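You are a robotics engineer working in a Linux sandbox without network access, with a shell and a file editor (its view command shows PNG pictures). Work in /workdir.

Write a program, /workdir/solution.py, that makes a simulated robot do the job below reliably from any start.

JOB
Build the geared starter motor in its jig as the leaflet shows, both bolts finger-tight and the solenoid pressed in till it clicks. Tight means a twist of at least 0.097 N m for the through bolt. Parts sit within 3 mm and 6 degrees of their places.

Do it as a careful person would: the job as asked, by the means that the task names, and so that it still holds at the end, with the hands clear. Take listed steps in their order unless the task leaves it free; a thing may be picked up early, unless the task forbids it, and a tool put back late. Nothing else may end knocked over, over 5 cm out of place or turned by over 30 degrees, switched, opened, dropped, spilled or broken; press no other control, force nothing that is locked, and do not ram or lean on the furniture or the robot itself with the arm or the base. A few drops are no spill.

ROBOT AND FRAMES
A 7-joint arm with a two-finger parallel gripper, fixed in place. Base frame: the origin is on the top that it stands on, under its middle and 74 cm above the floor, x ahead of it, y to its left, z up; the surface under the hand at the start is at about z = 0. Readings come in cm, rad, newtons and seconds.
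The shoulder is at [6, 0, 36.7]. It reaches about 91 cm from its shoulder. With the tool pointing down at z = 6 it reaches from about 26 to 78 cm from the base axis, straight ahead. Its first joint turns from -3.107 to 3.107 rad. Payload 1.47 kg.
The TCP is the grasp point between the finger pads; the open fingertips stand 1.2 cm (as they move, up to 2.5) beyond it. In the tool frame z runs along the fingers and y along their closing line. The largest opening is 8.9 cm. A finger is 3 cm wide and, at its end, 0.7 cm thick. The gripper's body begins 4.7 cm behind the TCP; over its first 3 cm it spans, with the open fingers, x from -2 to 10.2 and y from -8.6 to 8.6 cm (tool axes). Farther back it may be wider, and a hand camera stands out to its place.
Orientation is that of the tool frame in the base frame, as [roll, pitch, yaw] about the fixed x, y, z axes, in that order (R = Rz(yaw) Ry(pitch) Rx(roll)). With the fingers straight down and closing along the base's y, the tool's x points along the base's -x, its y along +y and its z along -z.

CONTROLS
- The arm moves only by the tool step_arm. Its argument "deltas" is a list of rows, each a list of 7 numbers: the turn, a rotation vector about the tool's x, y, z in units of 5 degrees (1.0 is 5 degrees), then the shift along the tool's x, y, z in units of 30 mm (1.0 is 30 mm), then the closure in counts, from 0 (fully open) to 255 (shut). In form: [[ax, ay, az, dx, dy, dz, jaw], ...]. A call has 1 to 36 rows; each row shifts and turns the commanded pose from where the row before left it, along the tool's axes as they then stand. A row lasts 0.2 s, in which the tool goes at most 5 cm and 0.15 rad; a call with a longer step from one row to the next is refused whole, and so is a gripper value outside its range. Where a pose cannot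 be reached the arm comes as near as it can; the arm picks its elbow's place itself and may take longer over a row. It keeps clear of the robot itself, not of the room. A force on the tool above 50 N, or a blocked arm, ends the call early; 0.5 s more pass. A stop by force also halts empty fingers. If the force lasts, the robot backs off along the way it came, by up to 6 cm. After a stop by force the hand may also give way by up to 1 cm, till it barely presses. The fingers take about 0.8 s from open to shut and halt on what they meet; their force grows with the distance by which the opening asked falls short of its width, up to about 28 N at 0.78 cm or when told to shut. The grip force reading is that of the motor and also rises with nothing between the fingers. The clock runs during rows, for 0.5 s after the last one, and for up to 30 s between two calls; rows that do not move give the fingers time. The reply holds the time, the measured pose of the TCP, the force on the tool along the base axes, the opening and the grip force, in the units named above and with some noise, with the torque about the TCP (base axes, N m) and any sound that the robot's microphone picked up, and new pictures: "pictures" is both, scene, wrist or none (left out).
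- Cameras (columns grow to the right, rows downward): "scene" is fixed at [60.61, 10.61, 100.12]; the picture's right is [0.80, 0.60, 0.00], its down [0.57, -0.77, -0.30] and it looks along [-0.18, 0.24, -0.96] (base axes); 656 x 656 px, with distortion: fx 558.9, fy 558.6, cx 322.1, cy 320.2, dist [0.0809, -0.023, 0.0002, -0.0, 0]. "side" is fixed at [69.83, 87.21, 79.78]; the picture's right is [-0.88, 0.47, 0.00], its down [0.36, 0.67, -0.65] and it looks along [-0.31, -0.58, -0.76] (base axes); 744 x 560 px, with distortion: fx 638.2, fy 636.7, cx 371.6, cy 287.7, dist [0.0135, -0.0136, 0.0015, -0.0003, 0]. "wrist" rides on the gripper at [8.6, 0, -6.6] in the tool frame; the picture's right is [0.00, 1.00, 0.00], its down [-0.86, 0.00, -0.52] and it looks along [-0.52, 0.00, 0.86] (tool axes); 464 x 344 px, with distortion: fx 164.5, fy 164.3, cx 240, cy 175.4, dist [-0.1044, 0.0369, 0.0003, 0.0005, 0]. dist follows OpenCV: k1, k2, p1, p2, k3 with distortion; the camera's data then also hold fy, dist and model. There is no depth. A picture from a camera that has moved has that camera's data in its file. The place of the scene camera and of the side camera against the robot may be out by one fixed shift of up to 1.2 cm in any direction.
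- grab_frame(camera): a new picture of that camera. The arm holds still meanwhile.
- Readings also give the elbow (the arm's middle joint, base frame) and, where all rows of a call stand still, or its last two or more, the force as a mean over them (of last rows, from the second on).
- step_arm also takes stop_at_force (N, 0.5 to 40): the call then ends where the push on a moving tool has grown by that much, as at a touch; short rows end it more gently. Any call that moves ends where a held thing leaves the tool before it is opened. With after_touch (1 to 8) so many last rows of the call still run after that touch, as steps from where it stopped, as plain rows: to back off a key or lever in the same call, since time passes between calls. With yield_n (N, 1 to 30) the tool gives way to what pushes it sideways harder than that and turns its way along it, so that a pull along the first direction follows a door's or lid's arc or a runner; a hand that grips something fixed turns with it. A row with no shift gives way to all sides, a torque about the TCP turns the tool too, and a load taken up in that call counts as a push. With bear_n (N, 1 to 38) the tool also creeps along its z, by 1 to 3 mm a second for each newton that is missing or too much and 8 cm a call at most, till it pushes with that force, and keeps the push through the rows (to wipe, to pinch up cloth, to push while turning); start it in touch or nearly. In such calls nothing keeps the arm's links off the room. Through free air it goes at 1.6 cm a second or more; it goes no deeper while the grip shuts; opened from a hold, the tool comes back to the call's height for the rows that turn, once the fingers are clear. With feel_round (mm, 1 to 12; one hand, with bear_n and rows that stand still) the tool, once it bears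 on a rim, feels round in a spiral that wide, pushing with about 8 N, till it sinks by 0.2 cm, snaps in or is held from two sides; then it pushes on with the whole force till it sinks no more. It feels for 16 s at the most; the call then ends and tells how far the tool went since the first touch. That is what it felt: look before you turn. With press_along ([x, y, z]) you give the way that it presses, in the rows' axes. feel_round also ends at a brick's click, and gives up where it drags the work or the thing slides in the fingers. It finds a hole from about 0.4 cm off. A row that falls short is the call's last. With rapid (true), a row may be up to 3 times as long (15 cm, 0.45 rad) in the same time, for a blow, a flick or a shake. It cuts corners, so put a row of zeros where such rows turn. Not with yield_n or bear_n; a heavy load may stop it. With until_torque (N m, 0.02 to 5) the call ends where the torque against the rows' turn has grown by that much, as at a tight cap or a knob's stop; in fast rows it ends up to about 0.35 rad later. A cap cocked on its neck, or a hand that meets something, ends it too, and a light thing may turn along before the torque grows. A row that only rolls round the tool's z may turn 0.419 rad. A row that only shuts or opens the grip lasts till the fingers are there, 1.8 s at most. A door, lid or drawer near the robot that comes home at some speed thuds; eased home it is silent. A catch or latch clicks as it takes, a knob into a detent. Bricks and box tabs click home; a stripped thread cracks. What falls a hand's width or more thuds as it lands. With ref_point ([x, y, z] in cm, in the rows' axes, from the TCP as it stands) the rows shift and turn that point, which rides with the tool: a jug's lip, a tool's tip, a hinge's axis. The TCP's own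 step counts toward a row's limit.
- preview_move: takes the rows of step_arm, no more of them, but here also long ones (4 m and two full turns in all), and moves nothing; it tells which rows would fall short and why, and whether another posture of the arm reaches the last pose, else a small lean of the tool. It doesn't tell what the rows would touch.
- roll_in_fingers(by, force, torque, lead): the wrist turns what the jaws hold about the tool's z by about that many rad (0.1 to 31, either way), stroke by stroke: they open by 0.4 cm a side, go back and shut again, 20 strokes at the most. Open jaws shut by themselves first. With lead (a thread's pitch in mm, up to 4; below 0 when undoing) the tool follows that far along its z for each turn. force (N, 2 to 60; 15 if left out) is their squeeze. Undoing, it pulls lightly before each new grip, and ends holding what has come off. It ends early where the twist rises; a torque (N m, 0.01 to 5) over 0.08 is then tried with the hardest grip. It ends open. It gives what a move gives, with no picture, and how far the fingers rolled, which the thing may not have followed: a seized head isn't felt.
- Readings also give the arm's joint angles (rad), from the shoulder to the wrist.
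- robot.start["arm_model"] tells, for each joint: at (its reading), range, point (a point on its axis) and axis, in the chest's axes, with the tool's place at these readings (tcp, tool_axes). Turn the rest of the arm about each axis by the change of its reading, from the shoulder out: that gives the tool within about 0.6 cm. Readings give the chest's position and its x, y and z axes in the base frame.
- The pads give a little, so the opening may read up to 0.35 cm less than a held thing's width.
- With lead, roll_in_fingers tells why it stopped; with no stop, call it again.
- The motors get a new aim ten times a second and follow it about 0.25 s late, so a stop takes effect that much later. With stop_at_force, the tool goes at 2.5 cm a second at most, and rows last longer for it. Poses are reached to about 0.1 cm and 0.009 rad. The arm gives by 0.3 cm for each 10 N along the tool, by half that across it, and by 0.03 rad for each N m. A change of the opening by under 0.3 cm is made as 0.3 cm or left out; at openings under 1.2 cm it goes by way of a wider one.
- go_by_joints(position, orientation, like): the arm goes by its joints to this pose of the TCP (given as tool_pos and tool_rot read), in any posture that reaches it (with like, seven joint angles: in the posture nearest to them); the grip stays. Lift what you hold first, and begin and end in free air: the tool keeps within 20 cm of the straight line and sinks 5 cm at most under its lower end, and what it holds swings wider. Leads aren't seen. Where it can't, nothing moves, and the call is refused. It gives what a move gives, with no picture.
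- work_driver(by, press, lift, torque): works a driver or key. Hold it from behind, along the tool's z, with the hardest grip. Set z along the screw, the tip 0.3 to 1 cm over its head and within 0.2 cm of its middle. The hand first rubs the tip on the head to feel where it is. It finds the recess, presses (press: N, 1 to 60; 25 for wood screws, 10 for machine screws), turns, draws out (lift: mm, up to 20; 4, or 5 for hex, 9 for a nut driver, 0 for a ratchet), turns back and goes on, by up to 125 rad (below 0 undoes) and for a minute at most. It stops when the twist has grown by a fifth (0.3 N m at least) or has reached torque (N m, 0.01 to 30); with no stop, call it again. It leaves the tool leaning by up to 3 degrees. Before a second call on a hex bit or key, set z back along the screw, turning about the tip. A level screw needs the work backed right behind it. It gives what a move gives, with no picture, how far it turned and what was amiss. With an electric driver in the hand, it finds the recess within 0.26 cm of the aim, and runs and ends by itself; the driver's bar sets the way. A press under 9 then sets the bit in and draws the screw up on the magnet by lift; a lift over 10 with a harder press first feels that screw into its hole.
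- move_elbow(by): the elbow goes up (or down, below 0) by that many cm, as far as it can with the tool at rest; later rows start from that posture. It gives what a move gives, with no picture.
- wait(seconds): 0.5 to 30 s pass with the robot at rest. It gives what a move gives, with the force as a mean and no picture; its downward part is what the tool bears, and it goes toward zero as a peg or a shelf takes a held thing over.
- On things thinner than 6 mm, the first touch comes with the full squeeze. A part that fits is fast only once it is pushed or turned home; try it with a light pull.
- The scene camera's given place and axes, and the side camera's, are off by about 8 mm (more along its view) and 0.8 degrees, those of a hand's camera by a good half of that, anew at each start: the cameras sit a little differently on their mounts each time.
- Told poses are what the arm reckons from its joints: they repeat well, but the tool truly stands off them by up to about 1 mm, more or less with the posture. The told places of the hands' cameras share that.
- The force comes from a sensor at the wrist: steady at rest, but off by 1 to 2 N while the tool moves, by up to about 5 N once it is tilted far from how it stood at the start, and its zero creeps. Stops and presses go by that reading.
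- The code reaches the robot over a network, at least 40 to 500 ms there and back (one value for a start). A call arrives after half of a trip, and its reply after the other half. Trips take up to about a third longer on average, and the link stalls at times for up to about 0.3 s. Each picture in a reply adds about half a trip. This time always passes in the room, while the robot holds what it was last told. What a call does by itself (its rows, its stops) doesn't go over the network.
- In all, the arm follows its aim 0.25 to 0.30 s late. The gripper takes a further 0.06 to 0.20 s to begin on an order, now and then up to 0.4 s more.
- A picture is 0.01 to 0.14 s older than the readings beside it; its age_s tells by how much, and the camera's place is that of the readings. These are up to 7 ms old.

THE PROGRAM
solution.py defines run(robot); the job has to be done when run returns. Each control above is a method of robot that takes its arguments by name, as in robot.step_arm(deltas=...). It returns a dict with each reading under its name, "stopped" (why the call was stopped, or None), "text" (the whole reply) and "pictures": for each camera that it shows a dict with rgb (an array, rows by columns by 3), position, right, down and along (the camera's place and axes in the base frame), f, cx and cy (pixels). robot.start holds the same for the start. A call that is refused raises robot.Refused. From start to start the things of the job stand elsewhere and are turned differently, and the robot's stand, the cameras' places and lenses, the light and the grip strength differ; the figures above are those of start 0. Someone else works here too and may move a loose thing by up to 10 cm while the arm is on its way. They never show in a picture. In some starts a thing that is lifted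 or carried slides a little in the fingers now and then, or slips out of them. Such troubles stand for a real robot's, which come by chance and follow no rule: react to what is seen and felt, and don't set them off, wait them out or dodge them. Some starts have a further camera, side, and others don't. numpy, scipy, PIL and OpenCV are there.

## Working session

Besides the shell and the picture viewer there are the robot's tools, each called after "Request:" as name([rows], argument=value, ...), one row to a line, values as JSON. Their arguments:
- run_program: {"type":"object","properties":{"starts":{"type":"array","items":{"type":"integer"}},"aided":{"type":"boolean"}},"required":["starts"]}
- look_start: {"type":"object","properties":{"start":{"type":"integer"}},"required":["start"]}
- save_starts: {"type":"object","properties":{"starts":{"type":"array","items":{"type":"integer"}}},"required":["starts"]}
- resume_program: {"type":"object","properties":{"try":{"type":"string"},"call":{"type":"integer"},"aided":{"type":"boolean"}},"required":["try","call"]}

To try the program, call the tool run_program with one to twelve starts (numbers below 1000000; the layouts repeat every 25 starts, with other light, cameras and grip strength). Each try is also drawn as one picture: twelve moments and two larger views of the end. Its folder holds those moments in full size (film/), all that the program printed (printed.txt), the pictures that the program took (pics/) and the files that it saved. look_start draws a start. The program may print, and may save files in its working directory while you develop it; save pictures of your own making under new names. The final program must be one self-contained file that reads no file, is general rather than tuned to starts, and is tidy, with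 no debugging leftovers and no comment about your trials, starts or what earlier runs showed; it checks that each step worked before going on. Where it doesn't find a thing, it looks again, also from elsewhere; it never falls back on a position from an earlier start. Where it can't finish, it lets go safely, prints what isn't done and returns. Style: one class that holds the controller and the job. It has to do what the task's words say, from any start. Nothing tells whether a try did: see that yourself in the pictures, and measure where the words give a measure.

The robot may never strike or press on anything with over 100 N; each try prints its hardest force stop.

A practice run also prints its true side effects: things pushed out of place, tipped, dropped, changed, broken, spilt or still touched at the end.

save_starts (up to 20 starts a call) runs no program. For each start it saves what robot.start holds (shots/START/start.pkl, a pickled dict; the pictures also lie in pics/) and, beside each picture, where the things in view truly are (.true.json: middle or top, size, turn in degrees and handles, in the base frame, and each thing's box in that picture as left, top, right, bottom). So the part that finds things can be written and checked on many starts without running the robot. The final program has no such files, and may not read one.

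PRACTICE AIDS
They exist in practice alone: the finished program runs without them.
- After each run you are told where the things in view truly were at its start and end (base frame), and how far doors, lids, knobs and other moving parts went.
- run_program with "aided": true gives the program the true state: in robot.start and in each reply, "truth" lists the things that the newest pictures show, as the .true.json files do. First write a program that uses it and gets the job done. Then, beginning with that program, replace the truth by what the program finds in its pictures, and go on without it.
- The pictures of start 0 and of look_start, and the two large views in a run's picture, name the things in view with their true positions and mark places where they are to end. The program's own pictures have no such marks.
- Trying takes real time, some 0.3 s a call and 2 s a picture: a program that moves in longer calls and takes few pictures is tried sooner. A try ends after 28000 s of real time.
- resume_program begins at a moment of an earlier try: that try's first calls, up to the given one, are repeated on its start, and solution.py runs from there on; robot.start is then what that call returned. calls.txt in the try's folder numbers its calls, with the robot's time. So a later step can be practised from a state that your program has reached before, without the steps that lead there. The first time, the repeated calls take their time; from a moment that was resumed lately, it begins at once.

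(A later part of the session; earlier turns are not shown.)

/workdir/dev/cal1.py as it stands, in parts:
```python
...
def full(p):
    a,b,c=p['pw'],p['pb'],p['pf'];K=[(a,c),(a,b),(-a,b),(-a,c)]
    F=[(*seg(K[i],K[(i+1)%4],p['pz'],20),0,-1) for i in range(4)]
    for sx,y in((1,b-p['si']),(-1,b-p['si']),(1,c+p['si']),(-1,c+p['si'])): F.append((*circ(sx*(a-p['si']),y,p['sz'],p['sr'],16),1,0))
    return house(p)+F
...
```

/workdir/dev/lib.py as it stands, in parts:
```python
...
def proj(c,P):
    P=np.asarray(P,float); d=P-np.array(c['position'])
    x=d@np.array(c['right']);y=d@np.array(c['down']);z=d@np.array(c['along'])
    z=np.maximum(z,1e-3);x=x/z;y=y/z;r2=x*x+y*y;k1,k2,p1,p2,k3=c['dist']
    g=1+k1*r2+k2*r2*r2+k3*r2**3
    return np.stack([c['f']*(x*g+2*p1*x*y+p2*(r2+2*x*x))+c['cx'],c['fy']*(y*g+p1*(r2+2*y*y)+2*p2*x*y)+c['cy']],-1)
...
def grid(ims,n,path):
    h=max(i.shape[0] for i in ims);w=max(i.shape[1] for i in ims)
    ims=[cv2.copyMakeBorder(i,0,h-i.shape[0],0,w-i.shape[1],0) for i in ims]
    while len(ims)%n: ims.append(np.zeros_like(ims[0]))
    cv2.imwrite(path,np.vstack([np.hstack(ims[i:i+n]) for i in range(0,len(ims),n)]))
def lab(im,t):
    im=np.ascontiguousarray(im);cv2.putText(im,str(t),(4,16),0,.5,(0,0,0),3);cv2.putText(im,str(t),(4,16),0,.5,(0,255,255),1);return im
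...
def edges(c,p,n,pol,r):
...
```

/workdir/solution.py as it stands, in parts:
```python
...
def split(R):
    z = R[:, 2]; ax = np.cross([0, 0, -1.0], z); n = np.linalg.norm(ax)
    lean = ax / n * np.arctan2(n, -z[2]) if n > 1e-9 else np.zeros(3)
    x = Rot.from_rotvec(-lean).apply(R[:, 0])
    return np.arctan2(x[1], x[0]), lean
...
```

View /workdir/dev/a.png

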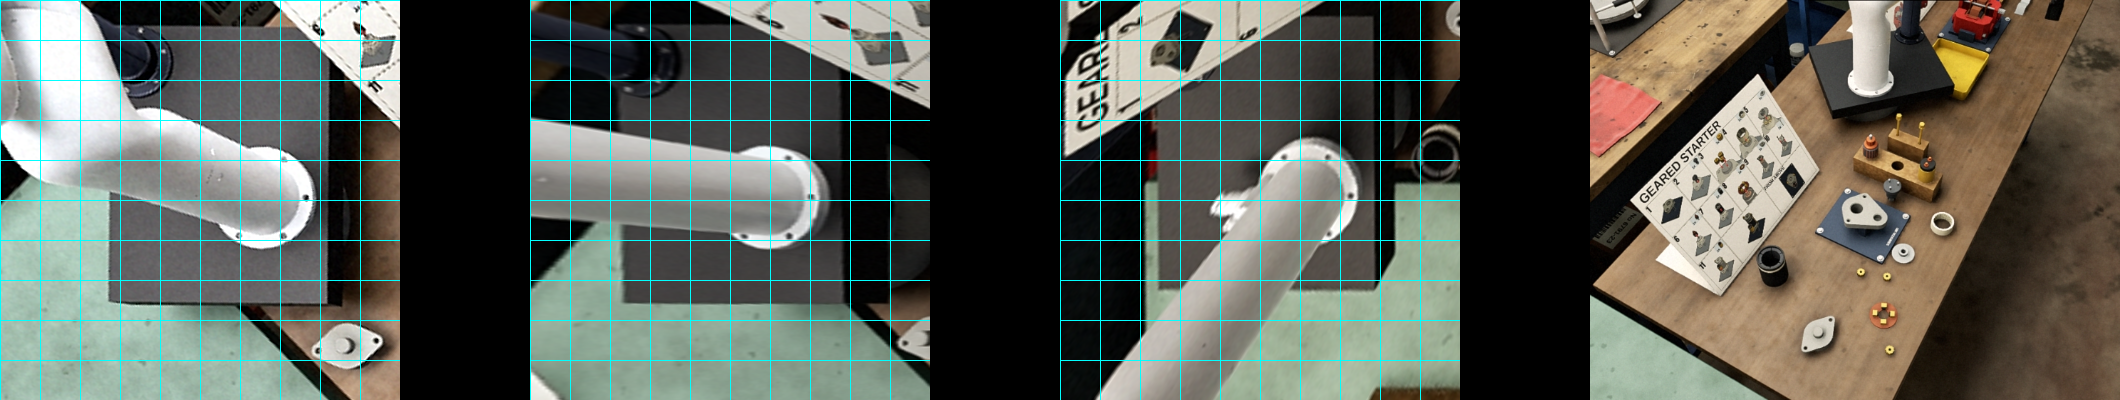

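```bash
cd /workdir
mkdir -p src; cat > src/1_vision.py <<'E'
"""Builds the geared starter motor in its jig, in the order of the leaflet.

Each thing is modelled as a few coloured prisms. The same models serve to find it in a
picture, to fit its pose to the picture's edges and to keep the hand clear of it.
Lengths are in cm, angles in rad, poses are 4 x 4 matrices in the base frame.
"""
from collections import namedtuple

import cv2
import numpy as np
from scipy.spatial.transform import Rotation

# ------------------------------------------------------------------------------ poses

UP = np.array([0.0, 0.0, 1.0])


def wrap(angle, period=2 * np.pi):
    return (angle + period / 2) % period - period / 2


def shift(x=0.0, y=0.0, z=0.0):
    pose = np.eye(4)
    pose[:3, 3] = x, y, z
    return pose


def turn(x=0.0, y=0.0, z=0.0):
    pose = np.eye(4)
    pose[:3, :3] = Rotation.from_rotvec([x, y, z]).as_matrix()
    return pose


def turn_about(point, vector):
    return shift(*point) @ turn(*vector) @ shift(*-np.asarray(point))


def inverse(pose):
    return np.linalg.inv(pose)


def apply(pose, points):
    return np.asarray(points, float) @ pose[:3, :3].T + pose[:3, 3]


def unit(vectors):
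    return vectors / np.maximum(np.linalg.norm(vectors, axis=-1, keepdims=True), 1e-9)


def heading(angles):
    return np.stack([np.cos(angles), np.sin(angles), np.zeros_like(angles)], -1)


def swing(a, b):
    """The shortest rotation vector that takes direction a to direction b."""
    axis = np.cross(a, b)
    return unit(axis) * np.arctan2(np.linalg.norm(axis), np.dot(a, b))


def yaw_of(pose):
    return np.arctan2(pose[1, 0], pose[0, 0])


def tilt_of(pose):
    return np.arccos(np.clip(pose[2, 2], -1, 1))


def apart(a, b):
    """The level distance between two poses."""
    return np.linalg.norm(a[:2, 3] - b[:2, 3])


# ----------------------------------------------------------------------------- models

LIGHT, GREY, STEEL, DARK, BLACK, BRASS, OCHRE, COPPER, RUST, BLUE, WOOD = range(11)
BRIGHTNESS = np.array([200, 105, 105, 42, 15, 200, 105, 115, 65, 85, 110])
WALL_COLOUR = {LIGHT: GREY, STEEL: DARK, DARK: BLACK, BLACK: BLACK, BRASS: OCHRE,
               OCHRE: OCHRE, COPPER: RUST, BLUE: DARK}
FACETS = heading(np.arange(24) * np.pi / 12)

Prism = namedtuple('Prism', 'circles low high top wall holes planes reach centre radius')
Model = namedtuple('Model', 'prisms points tangents')
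Thing = namedtuple('Thing', 'model pose')


def prism(circles, low, high, colour, holes=(), wall=None):
    """The convex hull of circles (x, y, r), counterclockwise, between two heights.

    Holes are (x, y, r, depth of the chamfer)."""
    circles = np.array(circles, float)
    sides = np.vstack([FACETS, heading(hull_angles(circles))])
    reach = (sides[:, :2] @ circles[:, :2].T + circles[:, 2]).max(1)
    middle = circles[:, :2].mean(0)
    across = (np.linalg.norm(circles[:, :2] - middle, axis=1) + circles[:, 2]).max()
    return Prism(circles, low, high, colour, WALL_COLOUR[colour] if wall is None else wall,
                 holes, np.vstack([UP, -UP, sides]), np.r_[high, -low, reach],
                 np.r_[middle, (low + high) / 2], np.hypot(across, (high - low) / 2))


def disc(radius, low, high, colour, bore=0.0, chamfer=0.0, at=(0, 0), wall=None):
    holes = [(*at, bore, chamfer)] if bore else ()
    return prism([(*at, radius)], low, high, colour, holes, wall)


def box(x0, x1, y0, y1, low, high, colour, holes=()):
    return prism([(x0, y0, 0), (x1, y0, 0), (x1, y1, 0), (x0, y1, 0)], low, high, colour, holes)


def hull_angles(circles):
    """Directions of the outward normals of the straight sides of a hull of circles."""
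    if len(circles) == 1:
        return np.zeros(0)
    step = np.roll(circles, -1, 0) - circles
    return np.arctan2(step[:, 1], step[:, 0]) - np.arccos(-step[:, 2] / np.hypot(*step[:, :2].T))


def outline(circles, height):
    """Rows of (point, tangent) round a hull of circles."""
    def fractions(length):
        count = int(np.ceil(min(length / 0.12, 8 * np.sqrt(length))))
        return (np.arange(count) + 0.5) / max(count, 1)

    def row(circle, angle):
        x, y, r = circle
        c, s = np.cos(angle), np.sin(angle)
        return x + r * c, y + r * s, height, -s, c, 0

    circles = np.asarray(circles, float)
    if len(circles) == 1:
        return [row(circles[0], 2 * np.pi * f) for f in fractions(2 * np.pi * circles[0, 2])]
    rows, angles = [], hull_angles(circles)
    for i, (a, b) in enumerate(zip(circles, np.roll(circles, -1, 0))):
        arc = (angles[i] - angles[i - 1]) % (2 * np.pi)
        rows += [row(a, angles[i - 1] + arc * f) for f in fractions(arc * a[2] / 2)]
        rows += [row(a + (b - a) * f, angles[i]) for f in fractions(np.hypot(*(b - a)[:2]) / 2)]
    return rows


def model(*prisms):
    rows = []
    for p in prisms:
        rows += outline(p.circles, p.high) + outline(p.circles, p.low)
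        for x, y, r, chamfer in p.holes:
            rows += outline([(x, y, r)], p.high - chamfer) + outline([(x, y, r)], p.low + chamfer)
    rows = np.array(rows)
    return Model(prisms, rows[:, :3], rows[:, 3:])


PINS = 1.35 * heading(np.radians([90, 210, 330]))
BOLT_SPAN = 4.0
SOCKET_Y = -5.6
DECK = 6.0

JIG = model(
    prism([(BOLT_SPAN, 0, 1.0), (0, 0, 3.5), (-BOLT_SPAN, 0, 1.0), (0, SOCKET_Y, 2.3)],
          4.4, DECK, LIGHT,
          [(0, 0, 1.485, 0.23), (0, SOCKET_Y, 0.94, 0.24),
           (BOLT_SPAN, 0, 0.335, 0.25), (-BOLT_SPAN, 0, 0.335, 0.25)]),
    box(-7.82, 7.82, -11.0, 7.45, 0, 0.6, BLUE),
    *[disc(0.8, 0.6, 0.85, LIGHT, at=(x, y), wall=LIGHT)
      for x in (-6.8, 6.8) for y in (-9.97, 6.42)])
SHAFT = model(
    disc(1.1, 0, 2.0, STEEL), disc(1.4, 2.0, 5.3, STEEL), disc(2.18, 5.3, 5.97, STEEL),
    *[disc(0.24, 5.97, 6.95, LIGHT, at=pin[:2], wall=DARK) for pin in PINS])
PLANET = model(disc(0.82, 0, 1.0, BRASS, 0.27, 0.02))
RING = model(disc(2.7, 0, 2.35, LIGHT, 2.22))
SHIELD = model(disc(2.7, 0, 0.4, LIGHT, 0.53), disc(1.16, 0.4, 1.4, LIGHT, 0.53, 0.2))
ARMATURE = model(
    disc(0.5, 0, 2.9, STEEL), disc(2.0, 2.9, 6.3, STEEL), disc(1.7, 6.3, 6.8, COPPER),
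    disc(1.1, 6.8, 8.5, COPPER), disc(0.4, 8.5, 9.72, LIGHT))
CASING = model(
    disc(3.1, 0, 6.78, DARK, 2.75), disc(3.1, 6.78, 7.41, DARK, 2.75, wall=LIGHT),
    disc(3.1, 7.41, 8.2, DARK, 2.75), disc(2.75, 4.0, 7.62, DARK, 2.09))
BRUSH_PLATE = model(
    disc(3.08, 0, 0.3, COPPER, 1.16),
    box(1.4, 2.4, -0.6, 0.6, 0.3, 1.3, BRASS), box(-2.4, -1.4, -0.6, 0.6, 0.3, 1.3, BRASS),
    box(-0.6, 0.6, 1.4, 2.4, 0.3, 1.3, BRASS), box(-0.6, 0.6, -2.4, -1.4, 0.3, 1.3, BRASS))
COVER = model(
    disc(3.1, 0, 1.5, LIGHT, 2.75),
    prism([(BOLT_SPAN, 0, 0.9), (0, 0, 3.1), (-BOLT_SPAN, 0, 0.9), (0, 0, 3.1)], 1.5, 2.1, LIGHT,
          [(BOLT_SPAN, 0, 0.35, 0.13), (-BOLT_SPAN, 0, 0.35, 0.13)]),
    disc(1.17, 2.1, 3.2, LIGHT))
BOLT = model(
    disc(0.3, 0, 11.45, BRASS), disc(0.75, 11.45, 11.6, BRASS),
    prism(0.68 * heading(np.arange(6) * np.pi / 3), 11.6, 12.6, BRASS))
SOLENOID = model(
    disc(0.9, 0, 1.5, STEEL), disc(2.0, 1.5, 5.45, BRASS), disc(1.9, 5.45, 6.4, DARK),
    *[disc(r, low, high, COPPER, at=(x, 0))
      for x in (-1, 1) for r, low, high in ((0.5, 6.4, 6.85), (0.28, 6.85, 7.58))])

# The racks are given in the jig's frame, the robot's stand in the base frame.
RACKS = model(box(13.9, 20.1, -13.6, 8.6, 0, 5.6, OCHRE), box(24.9, 28.1, -6.1, 4.1, 0, 5.6, OCHRE))
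STAND = model(box(-13.5, 14.3, -13.5, 21.5, 5.0, 10.2, DARK), disc(12.0, 0, 5.0, DARK),
              disc(6.0, 10.2, 30.0, LIGHT, at=(6, 0)))
LEAFLET = model(box(-21, 21, 0, 29.7, -0.1, 0, LIGHT))
LEAFLET_SLOPE = np.radians(63)


def fingertip(opening):
    """How far the fingertips stand beyond the TCP; the fingers swing on 5.5 cm links."""
    return np.sqrt(5.5 ** 2 - (opening / 2 - 0.89) ** 2) - 3.0


def hand_prisms(opening):
    """Fingers, knuckles, body and wrist in the tool frame."""
    tip, half = fingertip(opening), opening / 2
    prisms = [box(-2, 2, -4.6, 4.6, -7.7, -4.7, LIGHT), box(-3.8, 3.8, -5.2, 5.2, -15, -7.7, LIGHT),
              disc(4.6, -28, -15, LIGHT)]
    for inner, outer, low, high in ((0, 0.8, 3.7, 0), (0.2, 2.2, 5.0, 3.7), (0.2, 4.1, 8.5, 5.0)):
        for side in (-1, 1):
            y0, y1 = sorted((side * (half + inner), side * (half + outer)))
            prisms.append(box(-1.6, 1.6, y0, y1, tip - low, tip - high, BLACK))
    return prisms


def hand_points(opening):
    """Points on the outside of the hand with its camera, in the tool frame."""
    points = []
    for p in hand_prisms(opening) + [box(3.8, 11.5, -2.4, 2.4, -12, -5.2, BLACK)]:
        for height in np.linspace(p.low, p.high, 2 + int((p.high - p.low) / 2.5)):
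            points += outline(p.circles, height)[::3] + [(x, y, height) * 2 for x, y, _ in p.circles]
    return np.array(points)[:, :3]


def clearance(points, things, limit=3.0):
    """The least distance from the points to the things, up to a limit; negative inside."""
    least = limit
    for shape, pose in things:
        local = apply(inverse(pose), points)
        for p in shape.prisms:
            near = local[np.linalg.norm(local - p.centre, axis=1) < p.radius + limit]
            if len(near):
                least = min(least, (near @ p.planes.T - p.reach).max(1).min())
    return least


def cast(things, origin, rays, grow=0.0):
    """Distance and colour of what each unit ray meets first; inf and WOOD for none."""
    depth, colour = np.full(len(rays), np.inf), np.full(len(rays), WOOD)
    for shape, pose in things:
        eye, local = apply(inverse(pose), origin), rays @ pose[:3, :3]
        for p in shape.prisms:
            towards = p.centre - eye
            index = np.flatnonzero(towards @ towards - (local @ towards) ** 2
                                   < (p.radius + 2 * abs(grow)) ** 2)
            if not len(index):
                continue
            d = local[index]
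            rate = d @ p.planes.T + 1e-12
            t = (p.reach + grow - p.planes @ eye) / rate
            entries = np.where(rate < 0, t, -np.inf)
            enter, leave = entries.max(1), np.where(rate > 0, t, np.inf).min(1)
            on_end = entries.argmax(1) < 2
            for x, y, r, _ in p.holes:
                offset = eye[:2] - (x, y)
                inside = np.linalg.norm(offset + enter[:, None] * d[:, :2], axis=1) < r - grow
                a, b = (d[:, :2] ** 2).sum(1) + 1e-12, d[:, :2] @ offset
                root = np.sqrt(np.maximum(b * b - a * (offset @ offset - (r - grow) ** 2), 0))
                enter = np.where(inside, (root - b) / a, enter)
                on_end &= ~inside
            hit = (enter < leave) & (enter > 0) & (enter < depth[index])
            depth[index[hit]] = enter[hit]
            colour[index[hit]] = np.where(on_end[hit] & (abs(pose[2, 2]) > 0.5), p.top, p.wall)
    return depth, colour


# ----------------------------------------------------------------------------- vision

View = namedtuple('View', 'pose focal centre dist image maps hand')
Match = namedtuple('Match', 'points found normals polarity expected')
Fit = namedtuple('Fit', 'pose score')


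def colour_maps(image):
    """For each model colour, how well each pixel agrees with it (0 to 1)."""
    def ramp(value, zero, one):
        return np.clip((value - zero) / (one - zero), 0, 1)

    red, green, blue = cv2.split(cv2.GaussianBlur(image, (0, 0), 0.6))
    a, b = np.log((red + 10) / (green + 10)), np.log((blue + 10) / (green + 10))
    warmth, yellow = a - b, -a - b
    neutral = ramp(warmth, 0.30, 0.20) * ramp(warmth, -0.24, -0.14)
    black = ramp(np.maximum(red, blue), 70, 45)
    brass = ramp(yellow, 0.13, 0.26)
    copper = ramp(a, 0.33, 0.43) * ramp(yellow, 0.25, 0.1)
    maps = {LIGHT: neutral * ramp(green, 100, 145), GREY: neutral * ramp(green, 25, 55),
            STEEL: neutral * ramp(green, 35, 55) * ramp(green, 180, 150),
            DARK: np.maximum(black, neutral * ramp(green, 130, 90)), BLACK: black,
            BRASS: brass * ramp(green, 90, 130), OCHRE: brass, COPPER: copper, RUST: copper,
            BLUE: ramp(warmth, -0.06, -0.16)}
    return [maps[colour].astype(np.float32) for colour in range(WOOD)]


def make_view(picture, mount=np.eye(4), hand=()):
    """A picture with its camera's pose, corrected by the error of the mount."""
    pose = shift(*picture['position'])
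    axes = np.array([picture['right'], picture['down'], picture['along']]).T
    pose[:3, :3] = Rotation.from_matrix(axes).as_matrix()
    image = np.asarray(picture['rgb'], np.float32)
    return View(pose @ mount, np.array([picture['f'], picture.get('fy', picture['f'])]),
                np.array([picture['cx'], picture['cy']]), picture.get('dist', np.zeros(5)),
                image, colour_maps(image), list(hand))


def project(view, points):
    local = (points - view.pose[:3, 3]) @ view.pose[:3, :3]
    depth = np.maximum(local[..., 2], 0.1)
    x, y = np.clip(local[..., 0] / depth, -1.9, 1.9), np.clip(local[..., 1] / depth, -1.9, 1.9)
    k1, k2, p1, p2, k3 = view.dist
    limit = 1.5 * np.sum((view.centre / view.focal) ** 2)
    r2 = np.minimum(x * x + y * y, limit)
    gain = 1 + r2 * (k1 + r2 * (k2 + r2 * k3))
    bent = np.stack([x * gain + 2 * p1 * x * y + p2 * (r2 + 2 * x * x),
                     y * gain + 2 * p2 * x * y + p1 * (r2 + 2 * y * y)], -1)
    return bent * view.focal + view.centre


def in_picture(view, pixels, margin=3):
    size = np.array(view.image.shape[1::-1])
    return ((pixels > margin) & (pixels < size - 1 - margin)).all(-1)


def sample(image, pixels, method=cv2.INTER_LINEAR):
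    return cv2.remap(image, pixels.astype(np.float32), None, method,
                     borderMode=cv2.BORDER_REPLICATE)


def colour_search(view, shape, poses, radius, others=(), count=1):
    """Slides a drawing of the model, in each of the poses, over a level square.

    Returns the best fits by colour; what the hand or other things hide counts as unknown."""
    eye = view.pose[:3, 3]
    middle = apply(poses[0], (shape.points.min(0) + shape.points.max(0)) / 2)
    size = np.ptp(shape.points, axis=0).max()
    cell = max(1.2 * np.linalg.norm(middle - eye) / view.focal[0], size / 50)
    halo = int(np.ceil(max(0.5, size / 20) / cell))
    rays = np.vstack([apply(pose, shape.points[::3]) for pose in poses]) - eye
    if rays[:, 2].max() > -1:
        return []
    shadow = eye + rays * ((middle[2] - eye[2]) / rays[:, 2:])
    half = int(np.abs(shadow - middle).max() / cell) + halo + 2
    steps = int(radius / cell)
    if half > 150:
        return []
    line = np.arange(-half - steps, half + steps + 1) * cell
    plane = middle + np.stack([*np.meshgrid(line, line), np.zeros((len(line),) * 2)], -1)
    pixels, rays = project(view, plane), unit(plane - eye)
    cover = cast([*others, *view.hand], eye, rays.reshape(-1, 3), 0.1)[0].reshape(plane.shape[:2])
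    seen = in_picture(view, pixels, 0) & (cover > np.linalg.norm(plane - eye, axis=-1))
    if not seen.any():
        return []
    ground = [np.where(seen, sample(m, pixels), np.float32(0.35)) for m in view.maps]
    inner = rays[steps:len(line) - steps, steps:len(line) - steps]
    scores = []
    for pose in poses:
        drawing = cast([Thing(shape, pose)], eye, inner.reshape(-1, 3))[1].reshape(inner.shape[:2])
        areas = np.bincount(drawing.ravel(), minlength=WOOD + 1)[:WOOD]
        weights = areas ** 0.7 * np.where(np.arange(WOOD) == GREY, 0.4, 1)
        weights /= max(weights.sum(), 1e-9)
        body = (drawing != WOOD).astype(np.float32)
        rim = cv2.dilate(body, np.ones((2 * halo + 1,) * 2)) - body
        score = np.zeros((2 * steps + 1,) * 2, np.float32)
        for colour in np.flatnonzero(areas):
            kernel = (drawing == colour) / areas[colour] - 0.6 * rim / max(rim.sum(), 1)
            score += weights[colour] * cv2.matchTemplate(ground[colour], kernel.astype(np.float32),
                                                         cv2.TM_CCORR)
        scores.append(score)
    best, which = np.max(scores, 0), np.argmax(scores, 0)
    fits = []
    for _ in range(count):
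        row, column = np.unravel_index(best.argmax(), best.shape)
        move = shift((column - steps) * cell, (row - steps) * cell)
        fits.append(Fit(move @ poses[which[row, column]], float(best[row, column])))
        cv2.circle(best, (int(column), int(row)), int(min(size, 4) / cell), -1, -1)
    return fits


def visible_edges(view, thing, others):
    """The model's edge points that the view shows, their normals in the picture, and
    whether the picture should get darker (1), lighter (-1) or just change (0) along them."""
    shape, pose = thing
    eye = view.pose[:3, 3]
    local_eye = apply(inverse(pose), eye)
    points, tangents = [shape.points], [shape.tangents]
    for p in shape.prisms:
        x, y, r = p.circles[0]
        away = np.hypot(local_eye[0] - x, local_eye[1] - y)
        if len(p.circles) == 1 and away > r + 1:
            angles = (np.arctan2(local_eye[1] - y, local_eye[0] - x)
                      + np.array([-1, 1]) * np.arccos(r / away))
            for height in np.arange(p.low + 0.4, p.high - 0.25, 0.4):
                points.append(r * heading(angles) + (x, y, height))
                tangents.append([UP, UP])
    points, tangents = apply(pose, np.vstack(points)), np.vstack(tangents) @ pose[:3, :3].T
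    distance, rays = np.linalg.norm(points - eye, axis=1), unit(points - eye)
    keep = in_picture(view, project(view, points))
    keep &= cast([thing], eye, rays, -0.04)[0] > distance - 0.4
    keep &= cast([*others, *view.hand], eye, rays, 0.15)[0] > distance
    if pose[2, 2] > 0.9:
        keep &= apply(inverse(pose), points)[:, 2] > shape.points[:, 2].min() + 0.01
    points, tangents, rays = points[keep], tangents[keep], rays[keep]
    sideways = unit(np.cross(rays, tangents)) * 0.1
    before, after = (cast([thing, *others], eye, unit(points + s * sideways - eye))[1]
                     for s in (-1, 1))
    pixels = project(view, points)
    normals = unit(project(view, points + 0.01 * tangents) - pixels)[:, ::-1] * (1, -1)
    normals *= np.sign(((project(view, points + sideways) - pixels) * normals).sum(1))[:, None]
    contrast = np.log(BRIGHTNESS[before] / BRIGHTNESS[after])
    polarity = np.where(np.abs(contrast) > 0.5, np.sign(contrast), 0)
    for p in shape.prisms:
        for x, y, r, chamfer in p.holes:
            if chamfer > 0.05:
                outward = points - apply(pose, (x, y, p.high - chamfer))
                on_hole = np.linalg.norm(outward, axis=1) < r + 0.001
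                polarity[on_hole] = -np.sign((outward * sideways).sum(1))[on_hole]
    keep = (before != after) | (polarity != 0)
    return points[keep], normals[keep], polarity[keep]


def edge_strength(difference, polarity):
    size = np.sqrt((difference ** 2).mean(-1))
    return size * (difference.sum(-1) * polarity >= 0)


def edge_scan(view, thing, others, moves):
    """The pose, out of the given moves of the thing, whose outline lies best on edges."""
    points, normals, polarity = visible_edges(view, thing, others)
    if len(points) < 6:
        return thing.pose
    pixels = project(view, np.array([apply(move, points) for move in moves]))
    strength = edge_strength(sample(view.image, pixels - normals)
                             - sample(view.image, pixels + normals), polarity)
    return moves[(strength / (strength + 25)).sum(1).argmax()] @ thing.pose


def match_edges(view, thing, others, span):
    """Looks for each visible model edge within span pixels along its normal."""
    points, normals, polarity = visible_edges(view, thing, others)
    if not len(points):
        return Match(points, normals, normals, polarity, 0)
    offsets = np.arange(-span - 0.75, span + 0.76, 0.25)
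    pixels = project(view, points)
    profile = sample(view.image, pixels[:, None] + offsets[:, None] * normals[:, None],
                     cv2.INTER_CUBIC)
    strength = edge_strength(profile[:, :-6] - profile[:, 6:], polarity[:, None])
    left, middle, right = strength[:, :-2], strength[:, 1:-1], strength[:, 2:]
    offsets = offsets[4:-4]
    peaks = middle * ((middle >= left) & (middle >= right))
    at = np.arange(len(points)), (peaks * np.exp(-(offsets / span) ** 2)).argmax(1)
    bend = np.minimum(left[at] - 2 * middle[at] + right[at], -1e-6)
    offset = offsets[at[1]] + 0.125 * np.clip((left[at] - right[at]) / bend, -1, 1)
    ok = peaks[at] > 8
    found = pixels + offset[:, None] * normals
    return Match(points[ok], found[ok], normals[ok], polarity[ok], len(points))


def misfit(view, match, move, bloom):
    """Pixels from the moved model edges to the found ones; bright areas bloom a little."""
    error = project(view, apply(move, match.points)) - match.found
    return (error * match.normals).sum(1) + bloom * match.polarity


def robust_solve(residuals, x, sigmas, scale):
    """Gauss-Newton steps with Cauchy weights and a prior round zero; sigma 0 fixes a value."""
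    x, free = x.copy(), np.flatnonzero(sigmas)
    prior = 1 / sigmas[free] ** 2
    base = residuals(x)
    jacobian = np.stack([(residuals(x + 1e-4 * np.eye(len(x))[i]) - base) / 1e-4 for i in free], 1)
    step = np.zeros(len(free))
    for _ in range(5):
        weights = 1 / (scale ** 2 + (base + jacobian @ step) ** 2) / 4
        step = -np.linalg.solve((jacobian.T * weights) @ jacobian + np.diag(prior),
                                (jacobian.T * weights) @ base + prior * x[free])
    x[free] += step
    return x


def fit_pose(views, thing, others, sigmas, spans=(3, 2, 1.5, 1.5)):
    """Fits a pose to the edges in the views. Sigmas tell how far it may be off, along and
    about the base axes. The score is the share of its visible edges that are there."""
    middle = apply(thing.pose, (0, 0, thing.model.points[:, 2].mean()))

    def move(x):
        return shift(*x[:3]) @ turn_about(middle, x[3:6])

    x, score = np.zeros(7), 0.0
    for span in spans:
        moved, back = Thing(thing.model, move(x) @ thing.pose), inverse(move(x))
        matches = [match_edges(view, moved, others, span) for view in views]
        if sum(len(match.points) for match in matches) < 8:
            return Fit(thing.pose, 0.0)

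        def residuals(y):
            return np.concatenate([misfit(view, match, move(y) @ back, y[6])
                                   for view, match in zip(views, matches)])

        x = robust_solve(residuals, x, np.r_[sigmas, 0.1], span / 4)
        score = np.sum(np.abs(residuals(x)) < 0.9) / sum(match.expected for match in matches)
    return Fit(move(x) @ thing.pose, float(score))


def scan_level(view, thing, others, radius):
    """Edge scan over level shifts."""
    pixel = np.linalg.norm(thing.pose[:3, 3] - view.pose[:3, 3]) / view.focal[0]
    line = np.linspace(-radius, radius, 2 * min(int(radius / pixel) + 1, 12) + 1)
    return edge_scan(view, thing, others, [shift(x, y) for x in line for y in line])


def scan_yaw(view, thing, others, period):
    """The turn of a thing about its own axis that puts most of its edges on edges."""
    def strength(pose):
        points, normals, polarity = visible_edges(view, Thing(thing.model, pose), others)
        if not len(points):
            return 0.0
        pixels = project(view, points)[None]
        value = edge_strength(sample(view.image, pixels - normals)
                              - sample(view.image, pixels + normals), polarity)
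        return np.mean(value / (value + 25))

    return max((thing.pose @ turn(z=a) for a in np.arange(0, period, 0.09)), key=strength)


def calibrate(views, jig, others):
    """The error of the hand camera's mount and the jig's pose, from views of the jig.

    Each view comes with the jig's pose as it appears in that view alone."""
    def mount(x):
        return shift(*x[:3]) @ turn(*x[3:6])

    def place(x):
        return shift(*x[6:8]) @ jig @ turn(z=x[8])

    def corrected(view, x):
        return view._replace(pose=view.pose @ mount(x))

    x = np.zeros(10)
    sigmas = np.array([0.6, 0.6, 0.6, 0.012, 0.012, 0.012, 3, 3, 0.1, 0.2])
    matches = [(match_edges(view, Thing(JIG, seen), others, 2), seen) for view, seen in views]
    for span in (8, 3, 2, 1.5, 1.5):
        def residuals(y):
            return np.concatenate([misfit(corrected(view, y), match, place(y) @ inverse(seen), y[9])
                                   for (view, _), (match, seen) in zip(views, matches)])

        x = robust_solve(residuals, x, sigmas, span / 4)
        error = np.median(np.abs(residuals(x)))
        matches = [(match_edges(corrected(view, x), Thing(JIG, place(x)), others, min(span, 3)),
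                    place(x)) for view, _ in views]
    return mount(x), place(x), error
E
cat > dev/t_scene.py <<'E'
import sys,time,json,glob; sys.path.insert(0,'/workdir/dev')
from lib import grid,lab,pickle
exec(open('/workdir/src/1_vision.py').read())
np.set_printoptions(precision=2,suppress=True,linewidth=200)
def truth(i):
    T={}
    for f in glob.glob(f'/workdir/shots/{i}/pics/*.true.json'):
        for x in json.load(open(f))['things']: T[(x['name'],tuple(x['centre']))]=x
    return list(T.values())
def draw(view,things,z=1.5,im=None):
    if im is None: im=cv2.resize(view.image[:,:,::-1].astype(np.uint8),None,fx=z,fy=z,interpolation=cv2.INTER_CUBIC)
    for t in things:
        p,n,pol=visible_edges(view,t,[])
        for a in project(view,p): cv2.circle(im,tuple(np.round(((a+.5)*z-.5)*16).astype(int).tolist()),10,(255,0,255),-1,cv2.LINE_AA,4)
    return im
K={'drive shaft':(SHAFT,3),'planet gear':(PLANET,0),'ring gear':(RING,0),'gear shield':(SHIELD,0),'field casing':(CASING,0),'brush plate':(BRUSH_PLATE,4),'end cover':(COVER,2)}
if __name__=='__main__':
  ims=[]
  for i in map(int,sys.argv[1:]):
    t0=time.time()
    v=make_view(pickle.load(open(f'/workdir/shots/{i}/start.pkl','rb'))['pictures']['scene']);T=truth(i)
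    a=[x for x in T if x['name']=='armature'][0];J=shift(*a['centre'][:2])@turn(z=np.radians(a['yaw']))@shift(-17,-5.3)
    c=colour_search(v,JIG,[shift(35,0)@turn(z=y)@shift(0,1.8) for y in np.arange(36)*np.pi/18],60,count=3)
    fs=[fit_pose([v],Thing(JIG,scan_level(v,Thing(JIG,f.pose),[],1.0)),[],[2,2,1,0,0,.2],(4,3,2,1.5,1.5)) for f in c]
    f=fs[0];print(i,'jig',[(round(a.score,2),round(b.score,2)) for a,b in zip(c,fs)],(inverse(J)@f.pose)[:3,3],round(yaw_of(inverse(J)@f.pose),3),round(time.time()-t0,1))
    v=v._replace(pose=J@inverse(f.pose)@v.pose)
    fixed=[Thing(JIG,J),Thing(RACKS,J),Thing(STAND,np.eye(4))]
    l=colour_search(v,LEAFLET,[J@shift(0,16)@turn(z=y)@turn(x=LEAFLET_SLOPE) for y in np.radians(np.arange(-21,22,3))],16)[0]
    lf=fit_pose([v],Thing(LEAFLET,l.pose),[],[2,2,0,0,0,.1],(8,5,3,2,1.5))
    L=[x for x in T if x['name']=='leaflet']
    print('   leaflet',round(l.score,2),round(lf.score,2),[(np.r_[(inverse(shift(*x['centre'][:2])@turn(z=np.radians(x['yaw'])))@q.pose)[:2,3],np.degrees(wrap(yaw_of(q.pose)-np.radians(x['yaw'])))]) for x in L for q in(l,lf)])
    things=fixed+[Thing(LEAFLET,lf.pose)];out=[]
    for name,(m,sym) in K.items():
        cs=[]
        for x in(-32,-10,12,34):
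            for y in(-16,6):
                cs+=colour_search(v,m,[J@shift(x,y)@turn(z=a) for a in (np.arange(0,2*np.pi/sym,.27) if sym in(2,4) else [0])],11.5,things[:4],3)
        cs=sorted([c for c in cs if c.score>.3],key=lambda c:-c.score)[:8];R=[]
        for c in cs:
            f=fit_pose([v],Thing(m,scan_level(v,Thing(m,c.pose),things[:4],.4)),things[:4],[1,1,0,0,0,.3*bool(sym)],(2,1.5))
            e=min(np.linalg.norm(f.pose[:2,3]-x['centre'][:2]) for x in T if x['name']==name);R.append((e,c.score,f.score,f.pose))
            if e<1.5: things.append(Thing(m,f.pose))
        g=[r for r in R if r[0]<1.5];b=[r for r in R if r[0]>=1.5]
        n=sum(any(np.linalg.norm(r[3][:2,3]-x['centre'][:2])<1.5 for r in g) for x in T if x['name']==name)
        s=f"{name.split()[0][:4]}{n}"
        if g: w=min(g,key=lambda r:r[1]*r[2]) if m is PLANET else max(g,key=lambda r:r[1]*r[2]);s+=' e%.1f %.2f/%.2f'%w[:3]
        if b:
            w=max(b,key=lambda r:r[1]*r[2])
            if w[1]*w[2]>.25: s+=' X%.2f/%.2f'%w[1:3]+min(T,key=lambda x:np.linalg.norm(w[3][:2,3]-x['centre'][:2]))['name'][:3]
        out.append(s)
    print('  ','|'.join(out),round(time.time()-t0,1))
    ims.append(lab(draw(v,things,1.2),i))
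  grid(ims[:2],2,'/workdir/dev/a.png')
E
python3 dev/t_scene.py 7 8 0 13 17
```

```text
7 jig [(0.75, 0.92), (0.38, 0.3), (0.37, 0.26)] [-0.27 -1.54  0.54] 0.003 0.6
   leaflet 0.67 0.41 []
   driv1 e0.2 0.76/0.45|plan3 e0.0 0.93/0.89 X0.82/0.53thr|ring1 e0.0 0.87/0.97 X0.66/0.60gea|gear1 e0.1 0.93/0.96|fiel1 e0.0 0.60/0.93|brus1 e0.0 0.69/0.86|end1 e0.0 0.89/0.97 2.6
8 jig [(0.78, 0.9), (0.42, 0.19), (0.4, 0.25)] [-0.61  1.51  0.19] -0.004 0.4
   leaflet 0.66 0.82 [array([-0.71, -9.93, -1.  ]), array([-0.13, -9.33, -0.46])]
   driv1 e0.0 0.82/0.90|plan3 e0.1 0.87/1.00 X0.80/0.67thr|ring1 e0.0 0.83/0.96 X0.68/0.73gea|gear1 e0.1 0.94/0.99|fiel1 e0.0 0.65/0.91|brus1 e0.1 0.68/0.90|end1 e0.1 0.82/0.74 1.8
0 jig [(0.67, 0.94), (0.36, 0.23), (0.34, 0.3)] [-0.31 -0.31  0.58] -0.007 0.4
   leaflet 0.7 0.47 [array([-0.7 , -9.27, -5.  ]), array([-0.39, -8.83, -2.61])]
   driv1 e0.1 0.73/0.55|plan3 e0.1 0.79/1.00 X0.87/0.91thr|ring1 e0.1 0.86/0.99 X0.52/0.71gea|gear1 e0.0 0.91/1.00|fiel1 e0.1 0.61/0.81|brus1 e0.0 0.80/0.83|end1 e0.1 0.88/0.99 2.1
13 jig [(0.78, 0.91), (0.4, 0.26), (0.35, 0.19)] [-0.25 -1.22 -0.74] 0.004 0.4
   leaflet 0.69 0.63 [array([-0.68, -9.57, -5.  ]), array([-0.22, -9.23, -1.92])]
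   driv1 e0.1 0.88/0.91|plan3 e0.1 0.86/1.00 X0.45/0.91thr|ring1 e0.1 0.76/0.99 X0.68/0.88gea|gear1 e0.1 0.92/1.00|fiel1 e0.1 0.66/0.85|brus1 e0.0 0.74/0.87|end1 e0.0 0.91/0.98 1.5
17 jig [(0.76, 0.9), (0.42, 0.29), (0.36, 0.22)] [-0.21  0.84 -0.29] 0.005 0.5
   leaflet 0.67 0.83 [array([  0.53, -10.42,   3.  ]), array([-0.05, -9.43, -0.28])]
   driv1 e0.1 0.79/0.52|plan3 e0.0 0.83/0.91 X0.76/0.61thr|ring1 e0.1 0.84/0.96 X0.61/0.73gea|gear1 e0.1 0.76/1.00|fiel1 e0.1 0.62/0.88|brus1 e0.1 0.74/0.95|end1 e0.1 0.90/1.00 1.8
```

View /workdir/dev/a.png

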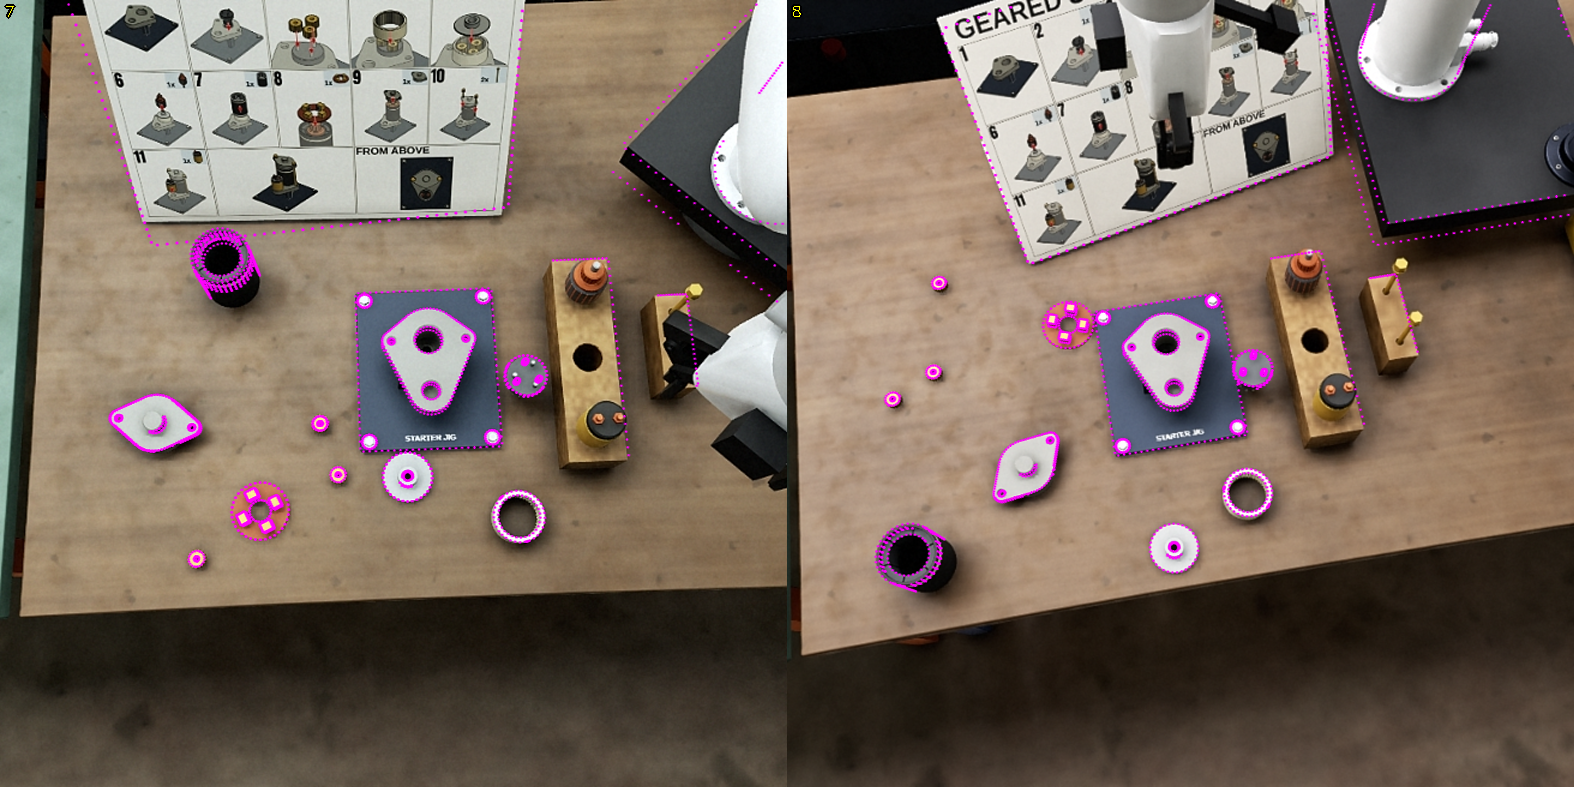

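```bash
cd /workdir; cat > dev/t_hand.py <<'E'
from t_scene import *
from lib import rect
ims=[];rk=[]
for i in range(25):
  d=pickle.load(open(f'/workdir/shots/{i}/start.pkl','rb'));T=truth(i)
  a=[x for x in T if x['name']=='armature'][0];J=shift(*a['centre'][:2])@turn(z=np.radians(a['yaw']))@shift(-17,-5.3)
  tool=shift(*d['tool_pos']);tool[:3,:3]=Rotation.from_euler('xyz',d['tool_rot']).as_matrix()
  for cam in('side','scene'):
    v=make_view(d['pictures'][cam]);P=apply(tool,[[0,0,0],[0,0,-14]])
    if not in_picture(v,project(v,P),20).all(): continue
    e=unit(apply(inverse(tool),v.pose[:3,3]))
    if abs(e[2])>.75: continue
    f=fit_pose([v],Thing(JIG,scan_level(v,Thing(JIG,colour_search(v,JIG,[J],4)[0].pose),[],1.0)),[],[2,2,1,0,0,.2],(4,3,2,1.5,1.5))
    v=v._replace(pose=J@inverse(f.pose)@v.pose)
    z=3;im=cv2.resize((255*(v.image[:,:,::-1]/255)**.6).astype(np.uint8),None,fx=z,fy=z,interpolation=cv2.INTER_CUBIC)
    for ps,pose in ((hand_prisms(8.88)[:2]+hand_prisms(8.88)[3:]+[box(3.8, 11.5, -2.4, 2.4, -12, -5.2, BLACK)],tool),(RACKS.prisms,J)):
      for p in ps:
        for h in(p.low,p.high):
            q=project(v,apply(pose,[(x,y,h) for x,y,_ in p.circles]));cv2.polylines(im,[np.round((q+.5)*z).astype(np.int32)],True,(0,255,0) if h==p.high else (255,0,255),1)
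    c=project(v,apply(tool,[2,0,-7]))*z
    ims.append(lab(cv2.getRectSubPix(im,(620,520),tuple(c)),f'{i} {cam} {e}'))
    rk.append(cv2.getRectSubPix(im,(620,520),tuple(project(v,apply(J,[20,-2,5]))*z)))
    print(i,cam,e)
grid([ims[k] for k in(0,1,3,5)]+[rk[1],rk[3]],3,'/workdir/dev/a.png')
E
cd dev; python3 t_hand.py
```

```text
0 side [-0.7   0.46 -0.55]
3 side [-0.39 -0.62 -0.68]
4 side [-0.82 -0.16 -0.56]
5 side [-0.7   0.57 -0.43]
6 side [-0.72 -0.38 -0.58]
7 side [-0.65 -0.39 -0.66]
8 side [-0.54  0.55 -0.64]
9 side [-0.44  0.73 -0.53]
10 side [-0.88  0.12 -0.45]
11 side [-0.75 -0.02 -0.66]
12 side [-0.58 -0.52 -0.63]
13 side [ 0.74  0.39 -0.55]
14 side [-0.59  0.67 -0.45]
15 scene [-0.76 -0.13 -0.64]
18 side [-0.03  0.83 -0.56]
20 side [-0.25  0.7  -0.66]
22 side [-0.81 -0.07 -0.58]
23 side [-0.3  -0.75 -0.58]
24 side [ 0.43  0.64 -0.64]
```

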